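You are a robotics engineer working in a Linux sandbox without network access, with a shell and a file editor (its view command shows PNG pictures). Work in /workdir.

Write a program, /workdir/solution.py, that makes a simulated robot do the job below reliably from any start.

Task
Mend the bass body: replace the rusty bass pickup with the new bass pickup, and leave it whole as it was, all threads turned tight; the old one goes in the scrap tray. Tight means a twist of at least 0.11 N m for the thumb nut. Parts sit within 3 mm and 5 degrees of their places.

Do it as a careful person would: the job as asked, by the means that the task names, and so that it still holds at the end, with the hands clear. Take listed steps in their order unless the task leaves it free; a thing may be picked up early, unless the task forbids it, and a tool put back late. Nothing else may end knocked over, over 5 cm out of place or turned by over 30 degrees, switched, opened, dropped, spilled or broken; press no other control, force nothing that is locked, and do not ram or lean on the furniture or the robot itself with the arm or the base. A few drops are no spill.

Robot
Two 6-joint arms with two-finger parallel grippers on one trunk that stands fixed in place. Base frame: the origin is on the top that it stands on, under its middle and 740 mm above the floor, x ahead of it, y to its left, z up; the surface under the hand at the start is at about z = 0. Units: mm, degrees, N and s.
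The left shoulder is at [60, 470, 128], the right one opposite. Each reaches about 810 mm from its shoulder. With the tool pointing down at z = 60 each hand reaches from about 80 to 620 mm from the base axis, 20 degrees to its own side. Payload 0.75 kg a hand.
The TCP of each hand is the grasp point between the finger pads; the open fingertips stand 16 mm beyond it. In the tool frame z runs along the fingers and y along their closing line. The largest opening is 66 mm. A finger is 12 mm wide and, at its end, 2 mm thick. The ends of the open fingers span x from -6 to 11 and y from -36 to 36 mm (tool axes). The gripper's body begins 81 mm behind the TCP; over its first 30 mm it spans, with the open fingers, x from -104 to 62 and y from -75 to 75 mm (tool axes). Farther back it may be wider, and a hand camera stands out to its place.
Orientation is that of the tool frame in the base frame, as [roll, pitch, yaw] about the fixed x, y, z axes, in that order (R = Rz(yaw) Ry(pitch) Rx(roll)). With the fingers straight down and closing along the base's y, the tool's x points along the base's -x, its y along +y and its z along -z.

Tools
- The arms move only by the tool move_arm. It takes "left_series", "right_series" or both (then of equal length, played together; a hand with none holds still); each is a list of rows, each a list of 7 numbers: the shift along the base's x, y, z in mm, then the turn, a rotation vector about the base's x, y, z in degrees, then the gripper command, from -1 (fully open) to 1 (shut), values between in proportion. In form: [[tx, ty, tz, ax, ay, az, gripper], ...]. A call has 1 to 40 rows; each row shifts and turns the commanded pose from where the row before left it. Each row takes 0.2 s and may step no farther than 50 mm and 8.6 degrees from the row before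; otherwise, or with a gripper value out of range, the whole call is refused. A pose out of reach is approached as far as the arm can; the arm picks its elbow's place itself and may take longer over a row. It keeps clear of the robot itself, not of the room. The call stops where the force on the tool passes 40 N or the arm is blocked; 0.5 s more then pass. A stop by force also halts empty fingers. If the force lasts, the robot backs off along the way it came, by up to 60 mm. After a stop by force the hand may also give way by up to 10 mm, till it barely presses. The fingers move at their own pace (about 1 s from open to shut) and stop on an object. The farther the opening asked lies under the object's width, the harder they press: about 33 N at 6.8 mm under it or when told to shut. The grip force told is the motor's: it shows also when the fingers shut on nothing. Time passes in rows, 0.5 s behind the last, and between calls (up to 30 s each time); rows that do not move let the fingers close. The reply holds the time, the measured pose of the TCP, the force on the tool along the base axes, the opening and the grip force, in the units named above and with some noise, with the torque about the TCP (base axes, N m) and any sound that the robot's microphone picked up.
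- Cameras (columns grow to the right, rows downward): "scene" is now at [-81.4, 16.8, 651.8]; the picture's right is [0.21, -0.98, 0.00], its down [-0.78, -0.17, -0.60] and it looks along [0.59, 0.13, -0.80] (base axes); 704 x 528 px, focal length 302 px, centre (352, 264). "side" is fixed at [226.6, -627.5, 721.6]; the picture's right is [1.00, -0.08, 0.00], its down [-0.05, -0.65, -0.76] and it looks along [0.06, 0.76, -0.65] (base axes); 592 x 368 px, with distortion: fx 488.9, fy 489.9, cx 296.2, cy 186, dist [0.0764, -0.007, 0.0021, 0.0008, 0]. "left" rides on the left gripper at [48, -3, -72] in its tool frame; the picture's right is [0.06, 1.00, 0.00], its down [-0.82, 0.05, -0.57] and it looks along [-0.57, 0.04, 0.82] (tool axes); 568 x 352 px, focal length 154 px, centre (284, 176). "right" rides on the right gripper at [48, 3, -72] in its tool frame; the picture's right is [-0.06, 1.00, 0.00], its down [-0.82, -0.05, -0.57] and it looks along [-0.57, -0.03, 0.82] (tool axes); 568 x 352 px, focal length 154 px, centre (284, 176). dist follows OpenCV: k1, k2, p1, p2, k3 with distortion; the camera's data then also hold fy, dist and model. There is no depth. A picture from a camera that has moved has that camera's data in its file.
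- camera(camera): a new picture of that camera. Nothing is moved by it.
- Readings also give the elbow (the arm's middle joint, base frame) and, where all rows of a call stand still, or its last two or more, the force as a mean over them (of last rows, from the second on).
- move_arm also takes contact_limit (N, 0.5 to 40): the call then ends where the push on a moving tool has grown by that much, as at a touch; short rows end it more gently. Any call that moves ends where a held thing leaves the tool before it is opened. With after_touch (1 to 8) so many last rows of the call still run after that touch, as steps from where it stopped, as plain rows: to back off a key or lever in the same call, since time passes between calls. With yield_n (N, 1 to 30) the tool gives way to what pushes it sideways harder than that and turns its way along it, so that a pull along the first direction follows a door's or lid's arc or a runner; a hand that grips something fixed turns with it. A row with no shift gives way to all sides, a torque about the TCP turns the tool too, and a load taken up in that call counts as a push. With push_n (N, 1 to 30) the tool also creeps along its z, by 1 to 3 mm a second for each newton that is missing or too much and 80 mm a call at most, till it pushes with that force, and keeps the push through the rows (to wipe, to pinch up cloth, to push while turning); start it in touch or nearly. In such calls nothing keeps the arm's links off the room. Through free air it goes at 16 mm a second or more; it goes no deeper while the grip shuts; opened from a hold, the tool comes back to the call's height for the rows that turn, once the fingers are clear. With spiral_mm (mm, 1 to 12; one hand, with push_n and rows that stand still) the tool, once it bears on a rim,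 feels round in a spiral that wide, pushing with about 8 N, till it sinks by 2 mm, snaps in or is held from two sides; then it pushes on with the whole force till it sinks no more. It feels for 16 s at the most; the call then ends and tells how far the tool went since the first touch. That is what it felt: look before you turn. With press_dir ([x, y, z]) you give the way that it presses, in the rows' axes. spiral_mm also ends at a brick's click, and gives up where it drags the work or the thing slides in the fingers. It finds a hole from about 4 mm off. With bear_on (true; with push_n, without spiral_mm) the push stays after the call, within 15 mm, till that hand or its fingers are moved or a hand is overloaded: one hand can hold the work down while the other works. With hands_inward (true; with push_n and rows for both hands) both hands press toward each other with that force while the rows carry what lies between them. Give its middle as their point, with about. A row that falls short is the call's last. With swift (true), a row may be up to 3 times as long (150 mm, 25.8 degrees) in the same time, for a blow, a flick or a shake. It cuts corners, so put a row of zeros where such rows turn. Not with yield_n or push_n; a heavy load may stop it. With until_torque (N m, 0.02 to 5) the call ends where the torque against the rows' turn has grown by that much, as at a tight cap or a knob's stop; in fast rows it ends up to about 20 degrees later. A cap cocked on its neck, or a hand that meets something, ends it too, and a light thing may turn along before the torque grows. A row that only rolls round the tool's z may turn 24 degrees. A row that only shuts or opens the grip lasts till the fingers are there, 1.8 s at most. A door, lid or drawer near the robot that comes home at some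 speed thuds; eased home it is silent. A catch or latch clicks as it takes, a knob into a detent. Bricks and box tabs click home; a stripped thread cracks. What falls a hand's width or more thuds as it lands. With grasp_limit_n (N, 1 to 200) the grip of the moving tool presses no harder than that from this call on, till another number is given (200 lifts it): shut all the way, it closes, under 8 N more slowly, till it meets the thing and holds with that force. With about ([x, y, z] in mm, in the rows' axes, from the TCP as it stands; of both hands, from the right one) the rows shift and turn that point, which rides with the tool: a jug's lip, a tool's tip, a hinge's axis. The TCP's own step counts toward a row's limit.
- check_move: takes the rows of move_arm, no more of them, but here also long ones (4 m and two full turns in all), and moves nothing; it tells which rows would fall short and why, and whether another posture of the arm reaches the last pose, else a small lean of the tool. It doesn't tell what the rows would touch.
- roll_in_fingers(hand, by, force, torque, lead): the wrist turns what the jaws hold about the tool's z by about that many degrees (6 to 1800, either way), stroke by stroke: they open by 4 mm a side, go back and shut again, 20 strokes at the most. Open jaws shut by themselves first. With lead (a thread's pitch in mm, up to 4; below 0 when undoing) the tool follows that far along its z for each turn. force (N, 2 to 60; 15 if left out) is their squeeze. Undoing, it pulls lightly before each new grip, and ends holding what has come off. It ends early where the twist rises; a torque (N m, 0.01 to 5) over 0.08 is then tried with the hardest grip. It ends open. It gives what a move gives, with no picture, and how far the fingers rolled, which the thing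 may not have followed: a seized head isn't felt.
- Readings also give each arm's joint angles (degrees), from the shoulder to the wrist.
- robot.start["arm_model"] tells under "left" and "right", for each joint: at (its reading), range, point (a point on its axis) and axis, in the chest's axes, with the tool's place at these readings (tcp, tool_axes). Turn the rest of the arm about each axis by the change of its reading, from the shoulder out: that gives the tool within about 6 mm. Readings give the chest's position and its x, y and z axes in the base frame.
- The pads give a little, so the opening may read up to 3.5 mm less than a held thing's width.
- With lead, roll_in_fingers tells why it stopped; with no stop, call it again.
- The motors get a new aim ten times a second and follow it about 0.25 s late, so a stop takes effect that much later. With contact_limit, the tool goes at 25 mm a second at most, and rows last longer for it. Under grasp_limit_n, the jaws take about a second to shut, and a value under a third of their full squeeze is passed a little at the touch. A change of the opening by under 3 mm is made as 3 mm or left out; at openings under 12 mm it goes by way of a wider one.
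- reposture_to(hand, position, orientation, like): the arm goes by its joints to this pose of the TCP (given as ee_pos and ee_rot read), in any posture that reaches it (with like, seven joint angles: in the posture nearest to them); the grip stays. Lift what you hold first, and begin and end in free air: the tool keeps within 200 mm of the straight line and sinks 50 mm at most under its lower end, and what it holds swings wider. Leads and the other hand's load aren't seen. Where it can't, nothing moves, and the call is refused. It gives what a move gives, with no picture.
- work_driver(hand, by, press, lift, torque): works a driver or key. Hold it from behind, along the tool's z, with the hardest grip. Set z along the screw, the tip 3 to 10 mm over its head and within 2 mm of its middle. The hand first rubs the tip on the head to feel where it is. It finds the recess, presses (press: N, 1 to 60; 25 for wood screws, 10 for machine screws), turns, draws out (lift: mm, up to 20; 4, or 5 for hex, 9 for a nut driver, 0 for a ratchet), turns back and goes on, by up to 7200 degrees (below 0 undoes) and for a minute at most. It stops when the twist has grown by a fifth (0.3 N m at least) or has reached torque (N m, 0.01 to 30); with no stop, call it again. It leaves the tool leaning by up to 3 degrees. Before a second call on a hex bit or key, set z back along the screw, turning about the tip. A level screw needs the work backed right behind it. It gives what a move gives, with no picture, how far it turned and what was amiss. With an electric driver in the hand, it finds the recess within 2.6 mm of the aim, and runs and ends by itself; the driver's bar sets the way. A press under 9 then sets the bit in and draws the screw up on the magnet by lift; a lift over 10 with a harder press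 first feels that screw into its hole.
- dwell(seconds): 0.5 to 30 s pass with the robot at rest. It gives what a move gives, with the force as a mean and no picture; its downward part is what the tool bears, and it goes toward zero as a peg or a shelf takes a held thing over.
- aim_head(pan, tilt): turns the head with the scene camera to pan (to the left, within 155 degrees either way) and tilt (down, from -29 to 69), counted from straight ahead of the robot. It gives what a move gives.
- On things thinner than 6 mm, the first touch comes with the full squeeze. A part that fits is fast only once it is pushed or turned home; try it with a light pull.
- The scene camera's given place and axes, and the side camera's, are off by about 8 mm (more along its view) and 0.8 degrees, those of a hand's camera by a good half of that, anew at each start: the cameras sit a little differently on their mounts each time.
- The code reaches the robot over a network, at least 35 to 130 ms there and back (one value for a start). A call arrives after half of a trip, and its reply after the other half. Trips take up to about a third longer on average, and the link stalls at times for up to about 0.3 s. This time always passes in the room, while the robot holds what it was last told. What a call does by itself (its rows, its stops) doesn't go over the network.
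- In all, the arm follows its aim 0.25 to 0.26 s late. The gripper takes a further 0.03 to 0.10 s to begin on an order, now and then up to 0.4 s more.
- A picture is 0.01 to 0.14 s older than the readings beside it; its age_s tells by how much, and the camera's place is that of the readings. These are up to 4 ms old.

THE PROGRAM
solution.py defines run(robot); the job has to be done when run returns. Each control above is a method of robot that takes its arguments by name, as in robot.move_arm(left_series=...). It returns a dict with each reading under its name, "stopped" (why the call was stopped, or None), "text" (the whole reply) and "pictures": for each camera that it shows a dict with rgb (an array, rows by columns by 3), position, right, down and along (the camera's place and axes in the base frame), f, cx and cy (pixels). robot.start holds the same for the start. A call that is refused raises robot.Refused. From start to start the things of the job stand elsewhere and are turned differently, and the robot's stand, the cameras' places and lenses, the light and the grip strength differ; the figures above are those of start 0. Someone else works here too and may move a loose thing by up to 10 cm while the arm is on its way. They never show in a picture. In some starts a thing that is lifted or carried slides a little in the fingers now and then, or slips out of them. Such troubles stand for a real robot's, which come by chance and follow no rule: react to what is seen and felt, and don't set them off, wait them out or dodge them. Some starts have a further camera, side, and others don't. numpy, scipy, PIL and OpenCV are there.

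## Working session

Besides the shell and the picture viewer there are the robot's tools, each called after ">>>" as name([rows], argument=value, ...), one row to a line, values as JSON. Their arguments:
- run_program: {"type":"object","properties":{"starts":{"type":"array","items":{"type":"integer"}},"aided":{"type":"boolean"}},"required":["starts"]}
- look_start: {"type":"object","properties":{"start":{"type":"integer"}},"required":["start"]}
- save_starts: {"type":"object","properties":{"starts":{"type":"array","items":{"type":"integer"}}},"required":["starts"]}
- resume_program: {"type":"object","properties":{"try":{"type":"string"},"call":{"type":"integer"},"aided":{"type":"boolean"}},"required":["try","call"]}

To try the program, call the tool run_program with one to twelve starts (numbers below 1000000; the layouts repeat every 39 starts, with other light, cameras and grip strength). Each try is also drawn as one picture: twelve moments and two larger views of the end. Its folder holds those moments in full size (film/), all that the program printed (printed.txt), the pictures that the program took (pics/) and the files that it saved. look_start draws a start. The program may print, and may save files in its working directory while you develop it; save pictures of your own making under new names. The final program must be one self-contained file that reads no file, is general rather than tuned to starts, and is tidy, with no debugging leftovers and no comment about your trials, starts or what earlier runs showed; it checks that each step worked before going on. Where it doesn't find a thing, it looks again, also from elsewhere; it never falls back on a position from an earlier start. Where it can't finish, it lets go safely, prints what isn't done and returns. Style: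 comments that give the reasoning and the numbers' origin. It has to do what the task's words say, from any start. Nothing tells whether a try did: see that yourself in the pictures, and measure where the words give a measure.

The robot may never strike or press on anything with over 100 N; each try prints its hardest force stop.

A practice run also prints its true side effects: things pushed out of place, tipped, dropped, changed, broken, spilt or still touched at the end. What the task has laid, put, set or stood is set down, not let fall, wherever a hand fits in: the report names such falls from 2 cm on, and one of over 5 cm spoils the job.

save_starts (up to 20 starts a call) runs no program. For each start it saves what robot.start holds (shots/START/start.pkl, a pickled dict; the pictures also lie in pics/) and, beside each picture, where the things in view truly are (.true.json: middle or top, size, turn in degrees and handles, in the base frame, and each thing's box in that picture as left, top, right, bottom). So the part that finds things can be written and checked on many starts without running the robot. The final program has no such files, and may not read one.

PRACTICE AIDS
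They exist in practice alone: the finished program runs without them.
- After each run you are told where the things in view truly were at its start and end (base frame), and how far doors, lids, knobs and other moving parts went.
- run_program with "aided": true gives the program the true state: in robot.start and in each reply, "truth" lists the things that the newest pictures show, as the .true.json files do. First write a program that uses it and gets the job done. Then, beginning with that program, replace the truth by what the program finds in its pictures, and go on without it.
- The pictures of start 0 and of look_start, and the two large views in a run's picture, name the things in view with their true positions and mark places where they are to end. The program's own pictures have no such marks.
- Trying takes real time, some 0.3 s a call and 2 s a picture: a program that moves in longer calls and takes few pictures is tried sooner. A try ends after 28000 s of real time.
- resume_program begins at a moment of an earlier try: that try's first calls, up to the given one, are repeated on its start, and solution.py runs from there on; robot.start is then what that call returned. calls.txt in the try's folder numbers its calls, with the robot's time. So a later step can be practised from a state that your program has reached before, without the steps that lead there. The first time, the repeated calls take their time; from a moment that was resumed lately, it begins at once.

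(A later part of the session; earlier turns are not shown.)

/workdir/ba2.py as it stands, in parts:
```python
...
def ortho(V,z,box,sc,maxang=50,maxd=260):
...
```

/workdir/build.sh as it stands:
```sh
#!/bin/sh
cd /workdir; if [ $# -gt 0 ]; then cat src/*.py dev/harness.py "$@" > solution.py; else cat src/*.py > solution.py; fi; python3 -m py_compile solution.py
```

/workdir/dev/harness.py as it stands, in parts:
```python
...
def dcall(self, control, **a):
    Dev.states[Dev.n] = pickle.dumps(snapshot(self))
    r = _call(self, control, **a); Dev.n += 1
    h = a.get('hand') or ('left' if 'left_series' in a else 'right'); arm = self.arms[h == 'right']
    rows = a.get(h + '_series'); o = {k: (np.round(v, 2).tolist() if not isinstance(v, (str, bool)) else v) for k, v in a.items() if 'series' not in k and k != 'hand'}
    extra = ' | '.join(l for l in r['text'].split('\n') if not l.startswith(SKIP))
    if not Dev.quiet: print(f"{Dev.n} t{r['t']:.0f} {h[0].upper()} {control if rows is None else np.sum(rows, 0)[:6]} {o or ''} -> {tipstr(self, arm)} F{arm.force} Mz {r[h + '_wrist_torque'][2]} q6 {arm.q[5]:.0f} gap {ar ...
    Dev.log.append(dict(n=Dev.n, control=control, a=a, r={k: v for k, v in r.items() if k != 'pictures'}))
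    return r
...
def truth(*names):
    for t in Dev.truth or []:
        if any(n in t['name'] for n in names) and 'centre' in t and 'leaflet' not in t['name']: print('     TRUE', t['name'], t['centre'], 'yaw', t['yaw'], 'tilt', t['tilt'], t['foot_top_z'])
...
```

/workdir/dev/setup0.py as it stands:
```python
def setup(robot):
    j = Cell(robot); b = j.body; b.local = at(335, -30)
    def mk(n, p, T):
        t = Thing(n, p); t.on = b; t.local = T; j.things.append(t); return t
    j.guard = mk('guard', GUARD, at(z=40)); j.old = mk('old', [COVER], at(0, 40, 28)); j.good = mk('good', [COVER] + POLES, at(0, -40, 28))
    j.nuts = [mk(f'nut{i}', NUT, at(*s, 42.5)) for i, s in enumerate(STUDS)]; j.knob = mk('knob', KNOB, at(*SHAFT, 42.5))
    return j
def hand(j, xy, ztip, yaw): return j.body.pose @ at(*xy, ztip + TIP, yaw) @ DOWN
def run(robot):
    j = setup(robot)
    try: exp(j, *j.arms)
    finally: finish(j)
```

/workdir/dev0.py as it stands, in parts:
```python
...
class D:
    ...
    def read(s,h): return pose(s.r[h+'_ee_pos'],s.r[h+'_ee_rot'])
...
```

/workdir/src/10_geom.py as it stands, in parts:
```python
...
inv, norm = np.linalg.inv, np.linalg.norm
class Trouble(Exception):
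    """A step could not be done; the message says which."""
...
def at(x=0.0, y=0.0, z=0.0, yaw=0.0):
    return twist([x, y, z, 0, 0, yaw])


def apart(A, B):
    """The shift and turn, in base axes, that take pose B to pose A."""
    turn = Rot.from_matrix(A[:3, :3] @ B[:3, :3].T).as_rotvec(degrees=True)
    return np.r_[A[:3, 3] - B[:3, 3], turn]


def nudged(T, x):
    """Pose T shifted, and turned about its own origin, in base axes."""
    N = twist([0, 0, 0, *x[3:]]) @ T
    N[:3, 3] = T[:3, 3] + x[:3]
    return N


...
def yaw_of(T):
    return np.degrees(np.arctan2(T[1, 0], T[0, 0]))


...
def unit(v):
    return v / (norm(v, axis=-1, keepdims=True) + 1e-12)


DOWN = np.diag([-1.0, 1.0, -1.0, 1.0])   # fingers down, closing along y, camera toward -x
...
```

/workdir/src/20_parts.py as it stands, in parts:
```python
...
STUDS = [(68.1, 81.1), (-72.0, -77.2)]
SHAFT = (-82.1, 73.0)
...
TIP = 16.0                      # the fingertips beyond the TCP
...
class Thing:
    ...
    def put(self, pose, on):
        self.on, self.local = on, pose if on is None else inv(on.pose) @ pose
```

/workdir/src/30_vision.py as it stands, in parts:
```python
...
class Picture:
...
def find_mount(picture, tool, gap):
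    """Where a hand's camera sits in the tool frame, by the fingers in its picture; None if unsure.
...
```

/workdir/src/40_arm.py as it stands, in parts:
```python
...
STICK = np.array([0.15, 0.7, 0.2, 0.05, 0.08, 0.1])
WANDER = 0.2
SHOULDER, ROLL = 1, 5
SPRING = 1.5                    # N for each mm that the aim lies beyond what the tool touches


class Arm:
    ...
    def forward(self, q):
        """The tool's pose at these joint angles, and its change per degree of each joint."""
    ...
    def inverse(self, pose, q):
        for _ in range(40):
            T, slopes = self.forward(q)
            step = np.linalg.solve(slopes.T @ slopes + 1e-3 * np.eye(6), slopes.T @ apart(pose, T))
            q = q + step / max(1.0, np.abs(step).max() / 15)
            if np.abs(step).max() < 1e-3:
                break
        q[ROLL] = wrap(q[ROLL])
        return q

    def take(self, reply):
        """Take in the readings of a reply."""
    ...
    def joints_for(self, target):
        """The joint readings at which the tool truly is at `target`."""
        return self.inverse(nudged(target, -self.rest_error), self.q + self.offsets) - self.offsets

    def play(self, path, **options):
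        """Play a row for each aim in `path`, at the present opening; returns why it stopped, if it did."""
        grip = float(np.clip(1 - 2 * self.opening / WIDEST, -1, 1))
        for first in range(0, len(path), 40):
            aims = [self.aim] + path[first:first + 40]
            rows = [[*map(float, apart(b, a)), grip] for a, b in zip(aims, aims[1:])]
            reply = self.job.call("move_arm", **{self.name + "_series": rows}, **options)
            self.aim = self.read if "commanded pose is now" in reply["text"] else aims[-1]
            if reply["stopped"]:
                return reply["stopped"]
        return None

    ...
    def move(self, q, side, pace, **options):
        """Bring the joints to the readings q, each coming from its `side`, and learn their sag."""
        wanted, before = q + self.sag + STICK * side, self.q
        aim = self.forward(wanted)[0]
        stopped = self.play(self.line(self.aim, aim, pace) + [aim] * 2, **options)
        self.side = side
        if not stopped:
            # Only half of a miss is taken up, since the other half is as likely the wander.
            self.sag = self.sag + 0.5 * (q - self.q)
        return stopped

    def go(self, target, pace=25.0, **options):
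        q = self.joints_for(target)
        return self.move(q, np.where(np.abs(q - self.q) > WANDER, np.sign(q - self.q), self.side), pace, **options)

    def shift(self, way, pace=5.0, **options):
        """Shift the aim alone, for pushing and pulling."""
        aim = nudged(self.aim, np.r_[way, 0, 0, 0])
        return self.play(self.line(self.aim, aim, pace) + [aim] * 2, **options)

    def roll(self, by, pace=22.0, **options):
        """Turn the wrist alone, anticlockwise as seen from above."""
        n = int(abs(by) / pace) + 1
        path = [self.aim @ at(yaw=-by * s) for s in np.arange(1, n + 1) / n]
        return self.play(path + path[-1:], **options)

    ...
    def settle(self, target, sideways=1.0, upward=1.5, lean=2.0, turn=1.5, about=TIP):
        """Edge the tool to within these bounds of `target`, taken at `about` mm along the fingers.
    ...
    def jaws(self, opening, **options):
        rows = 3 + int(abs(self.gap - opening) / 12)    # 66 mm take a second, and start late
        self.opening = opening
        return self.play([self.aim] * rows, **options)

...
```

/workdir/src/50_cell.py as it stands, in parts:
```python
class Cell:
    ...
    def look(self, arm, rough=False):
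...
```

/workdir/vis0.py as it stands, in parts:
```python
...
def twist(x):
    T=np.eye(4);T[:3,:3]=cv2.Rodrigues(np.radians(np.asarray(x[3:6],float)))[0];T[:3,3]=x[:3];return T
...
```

>>> run_program(starts=[0], aided=true)

```text
start 0: the program ran to its end; ended at 433 s after 202 calls; force stops 30, the hardest at 66 N; side effects: none; picture: runs/011_start0/film.png
truly, at the start (base frame, mm): bass pickguard middle [326.0, -40.0, 49.0], turned -90.0 degrees; bass pickup middle [335.0, -70.0, 42.0], turned -90.0 degrees; bass pickup middle [438.0, 366.0, 14.0], turned -31.0 degrees; thumb nut middle [403.0, 51.0, 48.0], turned -90.0 degrees; thumb nut middle [263.0, -107.0, 48.0], turned -90.0 degrees; volume knob middle [253.0, 43.0, 53.0], turned -90.0 degrees; rusty bass pickup middle [335.0, 10.0, 42.0], turned -90.0 degrees; scrap tray top [145.0, 277.0, 4.0], turned 159.0 degrees; bass body middle [336.0, -22.0, 27.0], turned -90.0 degrees; scrap tray middle [145.0, 277.0, 12.0], turned 159.0 degrees; bushing nut middle [275.0, -275.0, 20.0], turned -90.0 degrees; bushing nut middle [225.0, -275.0, 20.0], turned -90.0 degrees; string retainer middle [321.0, -275.0, 14.0], turned -180.0 degrees; parts board middle [295.0, -305.0, 10.0], turned -90.0 degrees; string nut middle [365.0, -305.0, 18.0], turned 0.0 degrees; bushing nut middle [275.0, -330.0, 20.0], turned -90.0 degrees
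truly, at the end (base frame, mm): bass pickguard middle [333.0, -38.0, 49.0], turned -93.0 degrees; bass pickup middle [340.0, -69.0, 42.0], turned -93.0 degrees; bass pickup middle [438.0, 366.0, 14.0], turned -31.0 degrees; thumb nut middle [415.0, 48.0, 48.0], turned -93.0 degrees; thumb nut middle [266.0, -102.0, 48.0], turned -93.0 degrees; volume knob middle [265.0, 49.0, 53.0], turned -93.0 degrees; rusty bass pickup middle [345.0, 11.0, 42.0], turned -93.0 degrees; scrap tray top [84.0, 283.0, 4.0], turned 128.0 degrees; bass body middle [344.0, -21.0, 27.0], turned -93.0 degrees; label feeder middle [312.0, 627.0, 38.0], turned -89.0 degrees; shipping label middle [287.0, 626.0, 75.0], turned -89.0 degrees; bass body leaflet middle [617.0, -46.0, 139.0], turned -85.0 degrees; string retainer middle [321.0, -275.0, 14.0], turned -180.0 degrees; bushing nut middle [275.0, -275.0, 20.0], turned -90.0 degrees; string nut middle [365.0, -305.0, 18.0], turned 0.0 degrees; scrap tray middle [84.0, 283.0, 12.0], turned 128.0 degrees
en [164.84  17.56 100.05] sag [-140.97  159.75 -343.28  -12.61  202.85  -90.59]
l up -105 [169.28 -50.16 104.68] 5 False [ 140.83 -183.09  108.05  -30.03   -8.53] then [ 141.24 -182.19  103.38] sag [-146.27  167.34 -369.39   -9.98  235.58  -15.03]
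l up -108 [ 51.69 -76.75 108.43] 1 False [ 52.04 -76.04 108.58 -38.25   4.64] then [ 52.24 -75.36 103.83] sag [-146.27  167.34 -369.39   -9.98  235.58  -15.03]
l up -109 [209.38 -58.66 109.25] 4 False [207.71 -52.62 108.25 -31.57  -5.64] then [207.88 -52.1  104.13] sag [-165.42  176.93 -401.65    9.06  264.13   31.01]
l up -109 [140.4  -86.62 109.05] 1 False [140.34 -85.82 109.12 -38.06   4.23] then [139.89 -83.71 104.18] sag [-165.42  176.93 -401.65    9.06  264.13   31.01]
l up -109 [ 138.46 -163.46  108.73] 23 False [ -25.46 -537.79   71.02   69.22   -0.35] then [  -7.59 -529.09   64.64] sag [ -45.    234.36 -542.74   79.75  285.66  -28.84]
r up 19 [ 0.02 -1.39  0.3 ] 3 True [-0.02  0.29 -0.1   0.48 -0.33] then [-0.94 -1.1  -0.8 ] sag [ 0.05 -0.26  0.55 -0.02 -1.21  0.46]
r up 19 [0.51 0.02 4.8 ] 7 True [ 0.05  0.15 -0.9   0.09 -0.18] then [ 0.54 -1.22  1.2 ] sag [ 0.15 -1.82  1.86 -0.26 -1.79  0.53]
r up 28 [ 1.25  1.27 -1.9 ] 5 True [ 0.28  0.51 -0.1  -0.99  0.62] then [-1.41  0.06 -1.5 ] sag [ 0.07 -0.48  0.23 -0.03 -1.04  0.49]
r up 23 [-1.28 -0.61  2.2 ] 12 False [-0.39 -0.39 -3.    0.45 -0.37] then [-0.22  0.1   6.  ] sag [ 0.13 -1.56  2.12 -0.01 -1.8   0.5 ]
r up 27 [ 1.07  2.12 -0.8 ] 6 True [ 0.04  0.14  0.3  -0.85  0.5 ] then [-0.4   1.86 -0.7 ] sag [ 0.01 -0.4   0.32  0.14 -0.91  0.4 ]
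r up 22 [ 0.05 -0.38  3.7 ] 2 True [-0.14  0.39  1.4   0.16 -0.36] then [ 0.5  -1.25 -1.1 ] sag [ 0.   -1.32  1.01  0.04 -1.19  0.47]
r up 32 [ 1.78  1.4  -1.3 ] 1 True [ 0.2  -0.14 -0.3  -0.64  0.34] then [-0.17  1.79  1.6 ] sag [-0.04 -0.39  0.35 -0.01 -0.99  0.45]
r up 20 [-0.19 -0.1   4.  ] 12 False [-0.23 -0.83  0.9   0.1  -0.1 ] then [ 0.94 -0.14 -4.  ] sag [-0.2  -1.51  1.03  0.1  -1.12  0.34]
r up 31 [ 0.68  0.38 -4.1 ] 7 True [-0.08 -0.52  0.5  -1.02  0.5 ] then [2.09 2.58 0.3 ] sag [-0.22 -0.58  0.48 -0.01 -0.97  0.47]
r up 21 [-1.29  0.05  3.4 ] 6 True [ 0.14  0.57  0.3   0.32 -0.31] then [0.31 0.18 2.1 ] sag [-0.12 -1.5   1.5   0.15 -1.46  0.42]
r up 28 [ 1.36  0.8  -2.  ] 4 True [-0.24  0.45 -0.1  -0.56  0.51] then [0.03 0.72 0.9 ] sag [-0.1  -0.64  0.61  0.05 -1.27  0.44]
r up 22 [-1.62  0.16  2.4 ] 3 True [ 0.25 -0.51  0.4   0.1  -0.  ] then [-0.27 -0.81  0.7 ] sag [-0.09 -1.43  1.3   0.2  -1.26  0.33]
```

```bash
cd /workdir && head -9 runs/011_start0/printed.txt | cut -c1-220; python3 - <<'E'
import pickle,numpy as np
np.set_printoptions(precision=2,suppress=True,linewidth=200)
D=pickle.load(open('runs/011_start0/log.pkl','rb'))
for e in D['log'][:24]:
    s=pickle.loads(D['states'][e['n']])['arms'][0]
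    rows=e['a'].get('left_series')
    if rows: print(e['n'],np.sum(rows,0)[:6],s['q'],s['sag'],s['side'],e['r']['stopped'])
E
```

```text
l up 19 [-0.29 -0.4  -0.3 ] 0 True [-0.29 -0.4  -0.3  -0.59 -0.25] then [ 0.2 -0.3  0.7] sag [-0.08 -0.43  0.08 -0.02 -0.76  0.08]
l up 21 [-0.46  1.15  2.6 ] 4 True [ 0.52 -0.21  0.2  -0.45 -0.45] then [0.02 0.19 0.5 ] sag [ 0.   -0.88 -0.08 -0.05 -0.71  0.15]
l up 28 [-2.94  0.17 -1.2 ] 2 True [ 0.25 -0.11 -0.   -0.19 -0.21] then [-0.31  0.02 -1.3 ] sag [-0.04 -0.97  0.55  0.04 -1.08  0.23]
l up 5 [ 11.23 -23.2    5.99] 6 False [ 152.5  -307.83  101.5     7.8     4.73] then [ 151.21 -309.59   92.31] sag [  -0.08   89.13 -183.57    0.17   92.15   -0.03]
l up -68 [  91.46 -209.34   84.95] 1 False [  87.41 -207.58   92.48    6.08    3.61] then [  99.55 -233.71   98.64] sag [  -0.1   103.97 -213.3     0.23  107.66    0.  ]
l up -103 [ 255.29 -229.54  103.28] 9 False [227.35  41.67 105.6   -3.26  17.42] then [227.04  40.52 100.53] sag [-140.97  159.75 -343.28  -12.61  202.85  -90.59]
l up -105 [159.     9.15 105.2 ] 1 False [162.04  11.58 104.86 -15.06  23.64] then [164.84  17.56 100.05] sag [-140.97  159.75 -343.28  -12.61  202.85  -90.59]
l up -105 [169.28 -50.16 104.68] 5 False [ 140.83 -183.09  108.05  -30.03   -8.53] then [ 141.24 -182.19  103.38] sag [-146.27  167.34 -369.39   -9.98  235.58  -15.03]
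l up -108 [ 51.69 -76.75 108.43] 1 False [ 52.04 -76.04 108.58 -38.25   4.64] then [ 52.24 -75.36 103.83] sag [-146.27  167.34 -369.39   -9.98  235.58  -15.03]
2 [ -41.52 -150.87 -116.37    0.33    0.27  -28.72] [65.67 22.45 74.74 -0.   84.12 37.02] [-0.12 -0.13 -0.36  0.02 -0.15 -0.05] [ 1.  1. -1.  0. -1. -1.] None
3 [  3.1    1.27 -24.16  -0.23  -0.08   0.37] [65.4  23.38 76.92  0.01 80.37 36.65] [-0.1  -0.34  0.    0.03 -0.62  0.09] [-1.  1.  1.  0. -1. -1.] None
4 [-0.15 -0.18  6.31 -1.57 -0.71  0.32] [65.4  23.33 78.16  0.13 78.84 36.93] [-0.08 -0.43  0.08 -0.02 -0.76  0.08] [-1. -1.  1.  0. -1.  1.] None
5 [146.34   8.21  20.65   0.82   0.62  22.31] [50.44 40.12 44.61 -0.04 95.52 44.49] [ 0.11 -0.49 -0.22  0.01 -0.51  0.16] [-1.  1. -1.  0.  1.  1.] None
6 [ -4.15  -2.37 -11.82  -1.01  -0.77  -0.42] [50.85 40.2  48.93  0.03 91.18 44.61] [ 0.09 -0.82  0.13  0.01 -0.67  0.17] [ 1. -1.  1.  0. -1.  1.] None
7 [ 2.56  1.61 -3.2   0.7   0.57  0.33] [50.89 40.15 48.74  0.03 91.85 44.64] [ 0.05 -0.8  -0.02  0.02 -0.6   0.17] [-1. -0. -1.  0.  1.  1.] None
8 [ 0.44  0.01  0.56 -0.08 -0.07  0.03] [50.84 40.12 48.75  0.1  91.81 44.6 ] [ 0.04 -0.78 -0.13 -0.02 -0.56  0.18] [-1. -0. -1.  0.  1.  1.] None
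9 [ 0.47  0.12  0.41 -0.01 -0.11  0.04] [50.87 40.04 48.84  0.03 91.71 44.62] [ 0.01 -0.74 -0.25 -0.02 -0.5   0.19] [-1. -0. -1. -1.  1.  1.] None
10 [ 0.33  0.02  0.31 -0.07 -0.06  0.03] [50.81 40.11 48.64  0.1  91.92 44.57] [ 0.01 -0.78 -0.21 -0.05 -0.61  0.22] [-1. -0. -1. -1.  1.  1.] None
11 [-0.31  0.58 -0.39 -0.75 -0.66  0.03] [50.82 39.72 50.36  0.03 90.1  44.78] [ 0.   -0.88 -0.08 -0.05 -0.71  0.15] [-1. -1.  1. -1. -1.  1.] None
12 [-68.45 -43.65  32.27  -0.71   0.42   9.73] [59.53 38.71 45.77 -0.09 95.14 63.07] [-0.18 -0.78  0.03  0.02 -0.71  0.16] [ 1. -1. -1. -1.  1.  1.] None
13 [  3.49   2.43 -28.58   0.34   0.28   0.48] [58.93 38.89 50.55 -0.   90.44 63.08] [-0.06 -0.95  0.44  0.04 -0.89  0.16] [-1. -1.  1. -1. -1.  1.] None
14 [-4.34 -1.22 -7.16  1.    0.74 -0.42] [59.16 38.72 51.19 -0.   90.43 63.32] [-0.05 -0.86  0.24  0.06 -0.77  0.05] [ 1. -0.  1.  1.  1.  1.] None
15 [ 1.02 -1.93  2.39 -0.63 -0.36 -0.32] [59.15 38.79 50.97  0.13 90.53 62.9 ] [-0.04 -0.9   0.3   0.02 -0.86  0.14] [ 1. -0. -1.  1. -1. -1.] None
16 [-0.61  1.16 -0.58 -0.42 -0.29  0.09] [59.16 38.71 51.82 -0.   89.58 62.91] [-0.04 -0.97  0.55  0.04 -1.08  0.23] [ 1. -1.  1.  1. -1. -1.] None
17 [-12.85 -52.22   6.    -0.7   -0.22  -0.66] [ 63.19  54.89  19.85   0.11 104.65  66.17] [-0.17 -1.83  1.53  0.01 -1.81  0.11] [ 1.  1. -1.  1.  1.  1.] None
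18 [  7.38  -4.56 -17.69  -0.14  -0.12   0.13] [ 62.85  55.75  20.36   0.09 101.86  65.91] [-0.14 -1.55  1.28 -0.01 -1.43  0.13] [-1.  1. -1.  1. -1. -1.] None
19 [-51.6   93.77 -37.3    1.63   0.8   -0.11] [62.79 27.11 81.17  0.13 72.54 65.9 ] [ -0.07  32.84 -69.23  -0.05  34.28   0.18] [ 1.  1. -1.  1.  1.  1.] None
20 [ 25.29 -50.73  27.67  -0.31  -0.28   0.08] [62.87 37.07 57.15  0.06 85.26 66.22] [ -0.03  38.69 -80.5   -0.07  39.97   0.07] [ 1.  1. -1. -1.  1.  1.] None
21 [-30.41  59.44 -29.94   0.24   0.12  -0.36] [63.11 25.64 84.1  -0.21 70.83 66.24] [  -0.12   54.48 -113.31    0.06   56.72   -0.07] [ 1.  1. -1. -1.  1. -1.] None
22 [-20.14  45.91 -10.    -0.3   -0.02  -0.11] [62.71 17.52 98.66 -0.02 64.47 65.67] [  -0.04   69.69 -144.51    0.1    72.39   -0.02] [-1.  1. -1.  1.  1. -1.] None
23 [-43.27  77.1  -32.35  -0.27  -0.15  -0.1 ] [ 63.1    5.46 122.1   -0.07  52.19  65.99] [  -0.08   89.13 -183.57    0.17   92.15   -0.03] [ 1.  1. -1.  1.  1.  1.] None
24 [-54.85 113.2  -47.13   0.15   0.    -0.02] [ 62.35  -8.17 143.1   -0.67  35.98  64.31] [  -0.08   89.13 -183.57    0.17   92.15   -0.03] [-1.  1. -1.  1.  1. -1.] stopped in row 31 (left hand): the force on the tool passed its limit at 40 N (the readings are from after the stop); the commanded pose is now the measured one
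```

```bash
cd /workdir
cat > /tmp/k.py <<'E'
import pickle,sys,numpy as np
exec(''.join(open(f'/workdir/src/{n}').read() for n in ('10_geom.py','20_parts.py','30_vision.py','40_arm.py')))
np.set_printoptions(precision=3,suppress=True,linewidth=200)
class J: pass
for run,name,upto in (('009_start0','left',43),('011_start0','right',999),('011_start0','left',18)):
    D=pickle.load(open(f'runs/{run}/log.pkl','rb'))
    j=J(); j.robot=J(); j.robot.start=D['start']
    A=Arm(j,name); aim=A.aim; X=[];Y=[];Q=[]
    for e in D['log']:
        if e['control']=='camera' or e['n']>upto: continue
        rows=e['a'].get(name+'_series'); A.take(e['r'])
        if rows is None: continue
        for r in rows: aim=nudged(aim,np.array(r[:6]))
        qa=A.inverse(aim,A.q); Jm=A.forward(A.q)[1]
        tau=np.degrees(Jm[:3].T@A.force)/1000+Jm[3:].T@np.array(e['r'][name+'_wrist_torque'])
        X.append(qa-A.q);Y.append(tau);Q.append(np.hypot(*(A.read[:2,3]-A.shoulder[:2])))
    X=np.array(X);Y=np.array(Y);Q=np.array(Q)
    print(run,name,len(X))
    for k in range(6):
        M=np.c_[Y[:,k],np.ones(len(X)),(Q-480)/100]
        c=np.linalg.lstsq(M,X[:,k],rcond=None)[0]
        print(k,'deg/Nm, const, per100mm',c,'res',np.std(X[:,k]-M@c).round(3),'sd lead',X[:,k].std().round(3),'sd tau',Y[:,k].std().round(3))
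E
python3 /tmp/k.py
```

```text
009_start0 left 24
0 deg/Nm, const, per100mm [-0.315 -0.057 -0.403] res 0.113 sd lead 0.128 sd tau 0.165
1 deg/Nm, const, per100mm [-0.194 -0.021  0.318] res 0.417 sd lead 0.46 sd tau 0.991
2 deg/Nm, const, per100mm [-0.266 -0.049  0.954] res 0.239 sd lead 0.333 sd tau 0.935
3 deg/Nm, const, per100mm [-0.834  0.013 -0.004] res 0.202 sd lead 0.213 sd tau 0.08
4 deg/Nm, const, per100mm [-0.147 -0.576  0.625] res 0.272 sd lead 0.279 sd tau 0.488
5 deg/Nm, const, per100mm [-1.053  0.014 -0.497] res 0.136 sd lead 0.143 sd tau 0.031
011_start0 right 105
0 deg/Nm, const, per100mm [-0.169 -0.04   0.013] res 0.166 sd lead 0.172 sd tau 0.255
1 deg/Nm, const, per100mm [ 0.233 -1.012 -0.816] res 0.503 sd lead 0.793 sd tau 0.648
2 deg/Nm, const, per100mm [-0.135  1.002  0.646] res 0.566 sd lead 0.755 sd tau 1.211
3 deg/Nm, const, per100mm [0.207 0.023 0.049] res 0.169 sd lead 0.174 sd tau 0.102
4 deg/Nm, const, per100mm [-0.038 -1.353 -0.23 ] res 0.357 sd lead 0.394 sd tau 0.985
5 deg/Nm, const, per100mm [-0.855  0.432 -0.001] res 0.182 sd lead 0.183 sd tau 0.021
011_start0 left 17
0 deg/Nm, const, per100mm [ 0.03  -0.097  0.048] res 0.145 sd lead 0.146 sd tau 0.236
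1 deg/Nm, const, per100mm [ 0.728 -0.474 -1.138] res 0.577 sd lead 0.719 sd tau 0.375
2 deg/Nm, const, per100mm [-0.335 -0.232  0.867] res 0.643 sd lead 0.785 sd tau 1.06
3 deg/Nm, const, per100mm [0.066 0.003 0.005] res 0.068 sd lead 0.068 sd tau 0.072
4 deg/Nm, const, per100mm [ 0.112 -0.651 -0.411] res 0.492 sd lead 0.519 sd tau 0.882
5 deg/Nm, const, per100mm [1.513 0.136 0.138] res 0.124 sd lead 0.135 sd tau 0.019
```

```bash
cd /workdir && cat ba2.py | head -30; ls runs/009_start0/pics | head -50 | tr '\n' ' '; python3 - <<'E'
import pickle,numpy as np
exec(''.join(open(f'/workdir/src/{n}').read() for n in ('10_geom.py','20_parts.py','30_vision.py','40_arm.py')))
class J: pass
j=J(); j.robot=J(); j.robot.start=pickle.load(open('shots/0/start.pkl','rb'))
A=Arm(j,'right'); print(A.limits)
for z in (20,60,100,150):
    o=[]
    for r in (200,300,560,580,595,605,612,618):
        T=at(60+r*.6,-470+r*.8,z)@DOWN; q=A.inverse(T,A.q); o.append(f'{r}: el {q[2]:.0f} w {q[4]:.0f} res {norm(apart(T,A.forward(q)[0])):.1f}')
    print(z,' | '.join(o))
E
```

```text
from ba import *
from kin import *
P,xs=pickle.load(open('ba.pkl','rb'))
for v,(x,q) in zip(V,xs): v['x']=x;v['T']=cb(v,x)
def ortho(V,z,box,sc,maxang=50,maxd=260):
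    x0,x1,y0,y1=box
    Y,X=np.meshgrid(np.arange(y1,y0,-1/sc),np.arange(x1,x0,-1/sc));G=np.stack([X,Y,0*X+z],-1);acc=0;W=0
    for v in V:
        Pc=app(v['T'],G);u=proj(v['p'],Pc).astype(np.float32);c=inv(v['T'])[:3,3];d=np.linalg.norm(G-c,axis=2)
        ok=(cv2.remap(v['mask'],u[...,0],u[...,1],0,borderValue=1)==0)&((c[2]-z)/d>np.cos(np.radians(maxang)))&(d<maxd)
        w=ok*((c[2]-z)/d)**4/Pc[...,2]**2
        acc=acc+cv2.remap(v['img'],u[...,0],u[...,1],cv2.INTER_CUBIC)*w[...,None];W=W+w
    im=np.clip(acc/(W[...,None]+1e-12),0,255).astype(np.uint8)
    for x in range(x0//20*20,x1,20):
        cv2.putText(im,str(x),(0,int((x1-x)*sc)),0,.45,(255,255,0),1)
        for y in range(y0//20*20,y1,20):
            cv2.circle(im,(int((y1-y)*sc),int((x1-x)*sc)),1,(255,0,255),-1);cv2.putText(im,str(y),(int((y1-y)*sc),12),0,.45,(255,255,0),1)
    return im
if __name__=='__main__':
  Q=spline(P)(np.linspace(0,1,2000));print(Q.min(0),Q.max(0))
  cv2.imwrite('v/a.png',ortho(V,41,(-145,145,-185,195),4)[...,::-1])
  for s in range(3):
    st=pickle.load(open(f'shots/{s}/start.pkl','rb'))
    for h in('left','right'):
        k=Kin(st,h);W=[v for v in V if v['s']==s and v['h']==h]
        for v in W: v['qm']=k.ik(v['Tr'],np.array(v['r'][h+'_joint angles'])[J]);v['Tt']=v['Tr']@twist(v['x']);v['dq']=k.ik(v['Tt'],v['qm'])-v['qm']
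        D=np.array([v['dq'] for v in W]);print(s,h,D.mean(0),D.std(0))
        if s==0 and h=='left':
            for v in W: print('  ',v['qm'].round(),v['dq'])
000_left.json 000_left.png 000_right.json 000_right.png 000_scene.json 000_scene.png 000_side.json 000_side.png 004_left.json 004_left.png 006_right.json 006_right.png 009_right.json 009_right.png 012_right.json 012_right.png 015_left.json 015_left.png 035_left.json 035_left.png 037_scene.json 037_scene.png 039_left.json 039_left.png 041_left.json 041_left.png 044_left.json 044_left.png 049_left.json 049_left.png 053_left.json 053_left.png 055_left.json 055_left.png 057_left.json 057_left.png 061_left.json 061_left.png 064_left.json 064_left.png 067_left.json 067_left.png 083_left.json 083_left.png 086_left.json 086_left.png 088_left.json 088_left.png 090_left.json 090_left.png [[-175.  175.]
 [-104.   70.]
 [   2.  178.]
 [-175.  175.]
 [-105.  126.]
 [-175.  175.]]
20 200: el 149 w 45 res 0.0 | 300: el 129 w 47 res 0.0 | 560: el 52 w 79 res 0.0 | 580: el 40 w 85 res 0.0 | 595: el 24 w 92 res 0.0 | 605: el 19 w 94 res 6.5 | 612: el 16 w 95 res 11.9 | 618: el 14 w 96 res 16.0
60 200: el 145 w 55 res 0.0 | 300: el 126 w 56 res 0.0 | 560: el 48 w 85 res 0.0 | 580: el 33 w 92 res 0.0 | 595: el 13 w 101 res 3.3 | 605: el 8 w 103 res 11.5 | 612: el 5 w 104 res 18.4 | 618: el 4 w 105 res 23.9
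100 200: el 140 w 65 res 0.0 | 300: el 122 w 64 res 0.0 | 560: el 41 w 92 res 0.0 | 580: el 18 w 103 res 0.0 | 595: el 2 w 110 res 13.4 | 605: el -1 w 111 res 21.4 | 612: el -3 w 109 res 21.8 | 618: el 25 w 96 res 28.9
150 200: el 132 w 77 res 0.0 | 300: el 115 w 74 res 0.0 | 560: el 24 w 105 res 0.0 | 580: el 24 w 103 res 14.2 | 595: el 22 w 104 res 27.3 | 605: el 20 w 104 res 35.4 | 612: el 19 w 104 res 41.1 | 618: el 19 w 104 res 46.0
```

```bash
cd /workdir && python3 - <<'E'
from ba2 import *
cv2.imwrite('v/a.png',ortho(V,41,(-145,145,-185,195),3)[...,::-1])
E
```

```text
[199.26 227.35]
```

View /workdir/v/a.png

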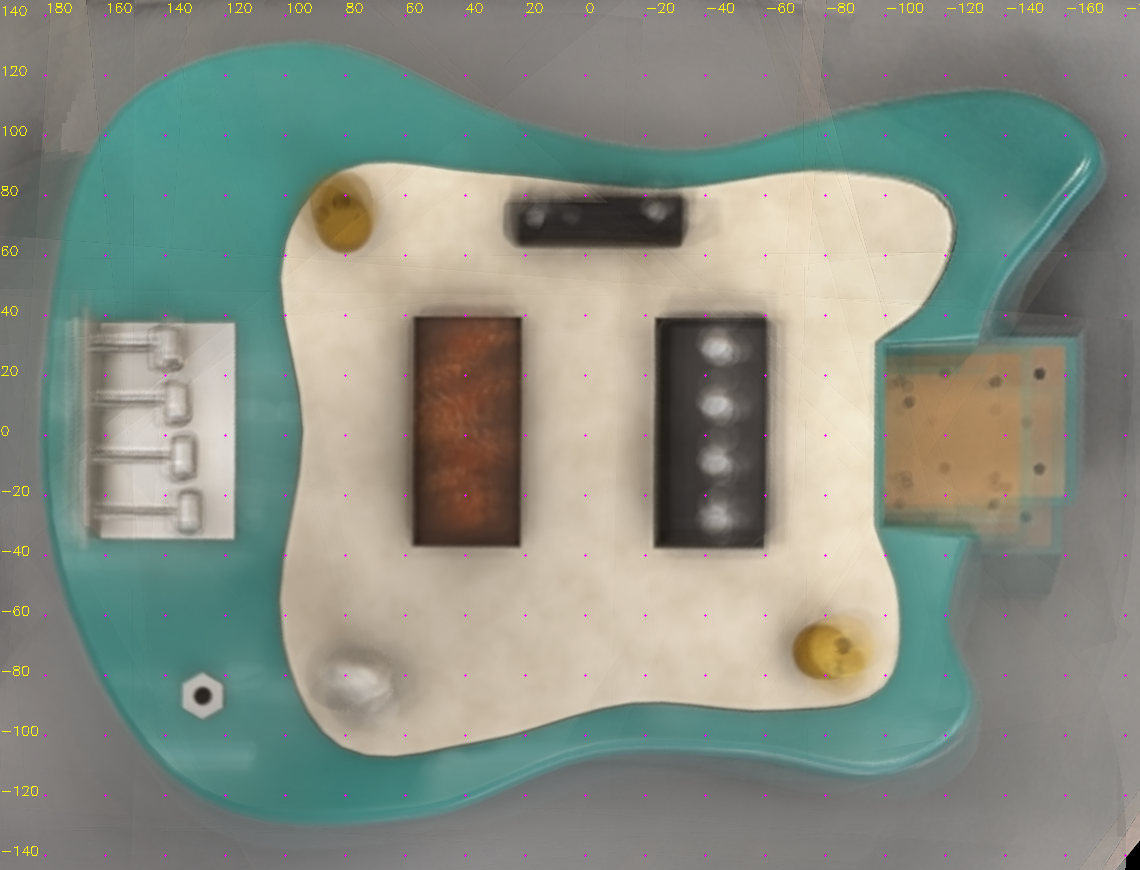

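```bash
cd /workdir
python3 - <<'E'
s=open('src/40_arm.py').read()
s=s.replace('''SHOULDER, ROLL = 1, 5
SPRING = 1.5                    # N for each mm that the aim lies beyond what the tool touches
''','''GIVE = np.array([0.2, 0.12, 0.23, 0.8, 0.8, 1.0])   # degrees a joint yields to 1 N m
SHOULDER, ELBOW, ROLL = 1, 2, 5
''')
s=s.replace('''            q = q + step / max(1.0, np.abs(step).max() / 15)
''','''            q = q + step / max(1.0, np.abs(step).max() / 15)
            q[:ROLL] = np.clip(q[:ROLL], *self.limits[:ROLL].T)
''')
s=s.replace('''    def play(self, path''','''    def reaches(self, target):
        """A nearly straight arm can't correct its height, so 22 degrees of elbow are kept."""
        q = self.joints_for(target)
        miss = apart(nudged(self.forward(q + self.offsets)[0], self.rest_error), target)
        return norm(miss) < 0.5 and q[ELBOW] > 22 and abs(q[ROLL]) < 170

    def leaned(self, target):
        """`target`, with the fingers leaning outward about their tips as far as the reach needs."""
        outward = unit((target[:3, 3] - self.shoulder) * [1, 1, 0])
        for lean in range(0, 46, 3):
            pose = nudged(target @ at(z=TIP), np.r_[0, 0, 0, lean * np.cross(outward, [0, 0, 1])]) @ at(z=-TIP)
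            if self.reaches(pose):
                return pose
        return target

    def play(self, path''')
s=s.replace('''        wanted, before = q + self.sag + STICK * side, self.q
        aim = self.forward(wanted)[0]
''','''        aim = self.forward(q + self.sag + STICK * side)[0]
''')
s=s.replace("self.sag = self.sag + 0.5 * (q - self.q)","self.sag = np.clip(self.sag + 0.5 * (q - self.q), -3, 3)")
s=s.replace('''        q = self.joints_for(target)
        return self.move(q,''','''        if not self.reaches(target):
            raise Trouble(f"the {self.name} arm doesn't reach {target[:3, 3].round()}")
        q = self.joints_for(target)
        return self.move(q,''')
s=s.replace('''    def roll(self''','''    def lean_on(self, steps, rows=4, **options):
        """Add `steps` to the joints' aims."""
        aim = self.forward(self.inverse(self.aim, self.q) + steps)[0]
        way = apart(aim, self.aim)
        return self.play([nudged(self.aim, way * s / rows) for s in range(1, rows + 1)] + [aim] * 2, **options)

    def dip(self, depth, **options):
        """Lower the tool (raise it, below 0) by the shoulder alone, which keeps it steadiest sideways."""
        steps, way = np.zeros(6), np.sign(depth)
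        steps[SHOULDER] = -depth / self.slopes[2, SHOULDER] + STICK[SHOULDER] * (way - self.side[SHOULDER])
        self.side[SHOULDER] = way
        return self.lean_on(steps, **options)

    def press(self, force, **options):
        """Press down by so many more newtons (pull, below 0), with no push to the side."""
        return self.lean_on(-force * GIVE * np.degrees(self.slopes[2]) / 1000, **options)

    def roll(self''')
open('src/40_arm.py','w').write(s)
E
cat > dev/e7.py <<'E'
def grab(j, A, xy, top, low, yaw, tol=1.0):
    A.go(hand(j, xy, top + 14, yaw), 12); j.look(A)
    A.go(hand(j, xy, low + 2, yaw), 5); j.look(A); A.settle(hand(j, xy, low, yaw), tol, 1.2)
def lay(j, A, t, spot):
    T = lambda z: j.body.pose @ at(*spot[:2], z, yaw_of(inv(j.body.pose) @ t.pose)) @ inv(t.local)
    A.go(T(68), 6); j.look(A); A.go(T(spot[2] + 4), 5); j.look(A); A.settle(T(spot[2] + 3), 1.5, 1.5)
    A.dip(5); j.look(A); print('bottom', t.pose[2, 3]); t.put(t.pose, j.body); A.jaws(32); A.go(nudged(A.pose, [0, 0, 60, 0, 0, 0]), 10); j.look(A); truth('thumb', 'knob')
def yaw_for(j, A, q6): return yaw_of(inv(j.body.pose) @ A.pose @ DOWN) + q6 - A.q[5]
def exp(j, L, R):
    for a in j.arms: a.mount = find_mount(Picture(j.robot.start['pictures'][a.name]), a.read, a.gap)
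    R.go(at(250, -280, 220, 0) @ DOWN)
    L.opening = 38; R.opening = 0
    L.go(hand(j, SHAFT, 120, 0)); j.look(L, True)
    hold = lambda z: j.body.pose @ at(-62, -35, z) @ twist([0, 0, 0, 30, 0, 0]) @ DOWN @ at(z=-TIP)
    R.go(hold(110)); j.look(R, True); R.go(hold(50), 8); j.look(R)
    R.dip(8); R.press(20); j.look(R)
    grab(j, L, SHAFT, 63, 48, 0)
    L.jaws(0); j.look(L); j.knob.put(j.knob.pose, L)
    for i in range(8):
        L.shift([0, 0, 4])
        if 'pop' in j.reply['text']: break
    L.go(hand(j, SHAFT, 75, 0), 5); j.look(L); truth('body', 'knob')
    R.press(-20); R.go(hold(110), 10); R.go(at(250, -280, 220, 0) @ DOWN)
    lay(j, L, j.knob, (-60, 138, 40))
    for A, i, spot in ((L, 0, (72, 135, 40)), (R, 1, (0, -130, 28))):
        A.opening = 32; nut = j.nuts[i]
        A.go(hand(j, STUDS[i], 100, 0)); j.look(A); yaw = yaw_for(j, A, -160); z = 47
        A.roll(-160 - A.q[5])
        for k in range(8):
            grab(j, A, STUDS[i], 54, z, yaw)
            A.jaws(0); z0 = A.pose[2, 3]; nut.put(nut.pose, A); A.press(-6); A.roll(320); j.look(A); truth('thumb', 'body')
            A.dip(-3); print('rose', A.pose[2, 3] - z0)
            if A.pose[2, 3] > z0 + 3: break
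            nut.put(nut.pose, j.body); A.press(6); A.jaws(32); A.go(nudged(A.pose, [0, 0, 16, 0, 0, 0]), 8); A.roll(-320); z += .6
        else: return
        A.go(nudged(A.pose, [0, 0, 20, 0, 0, 0]), 5); j.look(A); truth('thumb'); A.roll(-A.q[5] + (-40, 0)[i])
        lay(j, A, nut, spot)
        A.go(at(250, A.shoulder[1] * .6, 220, 0) @ DOWN)
E
./build.sh dev/setup0.py dev/e7.py
```

```text
(no output)
```

>>> run_program(starts=[0], aided=true)

```text
start 0: the program crashed; ended at 318 s after 208 calls; force stops 0; side effects: none; picture: runs/012_start0/film.png
truly, at the start (base frame, mm): bass pickguard middle [326.0, -40.0, 49.0], turned -90.0 degrees; bass pickup middle [335.0, -70.0, 42.0], turned -90.0 degrees; bass pickup middle [438.0, 366.0, 14.0], turned -31.0 degrees; thumb nut middle [403.0, 51.0, 48.0], turned -90.0 degrees; thumb nut middle [263.0, -107.0, 48.0], turned -90.0 degrees; volume knob middle [253.0, 43.0, 53.0], turned -90.0 degrees; rusty bass pickup middle [335.0, 10.0, 42.0], turned -90.0 degrees; scrap tray top [145.0, 277.0, 4.0], turned 159.0 degrees; bass body middle [336.0, -22.0, 27.0], turned -90.0 degrees; scrap tray middle [145.0, 277.0, 12.0], turned 159.0 degrees; bushing nut middle [275.0, -275.0, 20.0], turned -90.0 degrees; bushing nut middle [225.0, -275.0, 20.0], turned -90.0 degrees; string retainer middle [321.0, -275.0, 14.0], turned -180.0 degrees; parts board middle [295.0, -305.0, 10.0], turned -90.0 degrees; string nut middle [365.0, -305.0, 18.0], turned 0.0 degrees; bushing nut middle [275.0, -330.0, 20.0], turned -90.0 degrees
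truly, at the end (base frame, mm): bass pickguard middle [324.0, -39.0, 49.0], turned -89.0 degrees; bass pickup middle [334.0, -69.0, 42.0], turned -89.0 degrees; bass pickup middle [438.0, 366.0, 14.0], turned -31.0 degrees; thumb nut middle [404.0, 111.0, 46.0], turned 111.0 degrees; thumb nut middle [262.0, -107.0, 49.0], turned -60.0 degrees; volume knob middle [270.0, 108.0, 50.0], turned -89.0 degrees; rusty bass pickup middle [332.0, 11.0, 42.0], turned -89.0 degrees; scrap tray top [145.0, 277.0, 4.0], turned 159.0 degrees; bass body middle [333.0, -21.0, 27.0], turned -89.0 degrees; bushing nut middle [275.0, -275.0, 20.0], turned -90.0 degrees; bushing nut middle [225.0, -275.0, 20.0], turned -90.0 degrees; string retainer middle [321.0, -275.0, 14.0], turned -180.0 degrees; parts board middle [295.0, -305.0, 10.0], turned -90.0 degrees; bushing nut middle [275.0, -330.0, 20.0], turned -90.0 degrees; string nut middle [365.0, -305.0, 18.0], turned 0.0 degrees; bushing nut middle [225.0, -330.0, 20.0], turned -90.0 degrees

199 t305 R [ 0.2 -0.  -0.1  0.1  0.  -0.1]  -> [-72.5 -76.6  47.3] lean[ 0.1 -0.1] yaw 171.2 F[-0.6  1.1  1.2] Mz 0.0 q6 -111 gap 31.4 
200 t306 R [ 1.3  1.1  2.1  0.  -0.2  0. ]  -> [-70.9 -77.5  47.6] lean[ 0. -0.] yaw 171.0 F[ 0.1 -0.2 -0.1] Mz -0.03 q6 -111 gap 31.4 
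201 t308 R [-2.6  1.2 -0.  -0.  -0.   0.4]  -> [-71.  -76.8  47.6] lean[ 0.  -0.1] yaw 171.1 F[0.5 0.7 0.2] Mz -0.01 q6 -111 gap 31.4 
202 t310 R [0. 0. 0. 0. 0. 0.]  -> [-71.1 -77.4  47.4] lean[-0.1  0.1] yaw 171.2 F[ 0.  -2.2 -0.9] Mz -0.07 q6 -111 gap 17.0 
203 t311 R [ 1.1  2.1  4.1  0.6 -0.3  0. ]  -> [-70.9 -77.5  47.4] lean[-0.1  0.1] yaw 171.1 F[-0.3 -1.5 -1.4] Mz -0.02 q6 -110 gap 16.8 
204 t313 R [  0.    0.    0.  -16.8 -10.2 319.4]  -> [-71.5 -76.9  47.7] lean[0.1 0.5] yaw -124.3 F[ 0.1 -2.3 -4.8] Mz -0.05 q6 -175 gap 16.8 right hand out of reach, approached as far as the arm can: row 4 (row 4: joint 6 at its end (1 is at the shoulder); short by 1.0 mm and 20.0 degrees)
205   look R [-71.2 -76.5  47.8] lean[0.1 0.6] yaw -124.5 moved[ 0.3  0.5  0.1 -0.1 -0.1 -0.2] hits 125/151
     TRUE thumb nut [404.0, 111.0, 46.0] yaw 111.0 tilt 0 [40.0, 51.0]
     TRUE thumb nut [262.0, -107.0, 49.0] yaw -61.0 tilt 0 [43.0, 54.0]
     TRUE bass body [333.0, -21.0, 27.0] yaw -89.0 tilt 0 [0.0, 55.0]
206 t314 R [ 0.4  0.8  8.3  1.  -0.5  0. ]  -> [-71.3 -76.6  48. ] lean[0.1 0.7] yaw -124.2 F[  1.1   0.5 -12.6] Mz 0.0 q6 -175 gap 16.8 
rose 0.547517327523444
207 t316 R [-1.  -2.  -4.1 -0.6  0.3 -0. ]  -> [-71.5 -76.6  47.9] lean[-0.   0.7] yaw -124.1 F[ 2.   3.  -5.9] Mz -0.03 q6 -175 gap 16.8 
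208 t318 R [0. 0. 0. 0. 0. 0.]  -> [-73.  -75.4  49.2] lean[-0.2  0.6] yaw -123.7 F[ 1.1  2.9 -2. ] Mz 0.03 q6 -175 gap 31.7 
Traceback (most recent call last):
  File "solution.py", line 674, in run
    try: exp(j, *j.arms)
         ~~~^^^^^^^^^^^^
  File "solution.py", line 709, in exp
    nut.put(nut.pose, j.body); A.press(6); A.jaws(32); A.go(nudged(A.pose, [0, 0, 16, 0, 0, 0]), 8); A.roll(-320); z += .6
                                                       ~~~~^^^^^^^^^^^^^^^^^^^^^^^^^^^^^^^^^^^^^^^^
  File "solution.py", line 491, in go
    raise Trouble(f"the {self.name} arm doesn't reach {target[:3, 3].round()}")
<run_path>.Trouble: the right arm doesn't reach [ 261. -102.   81.]
```

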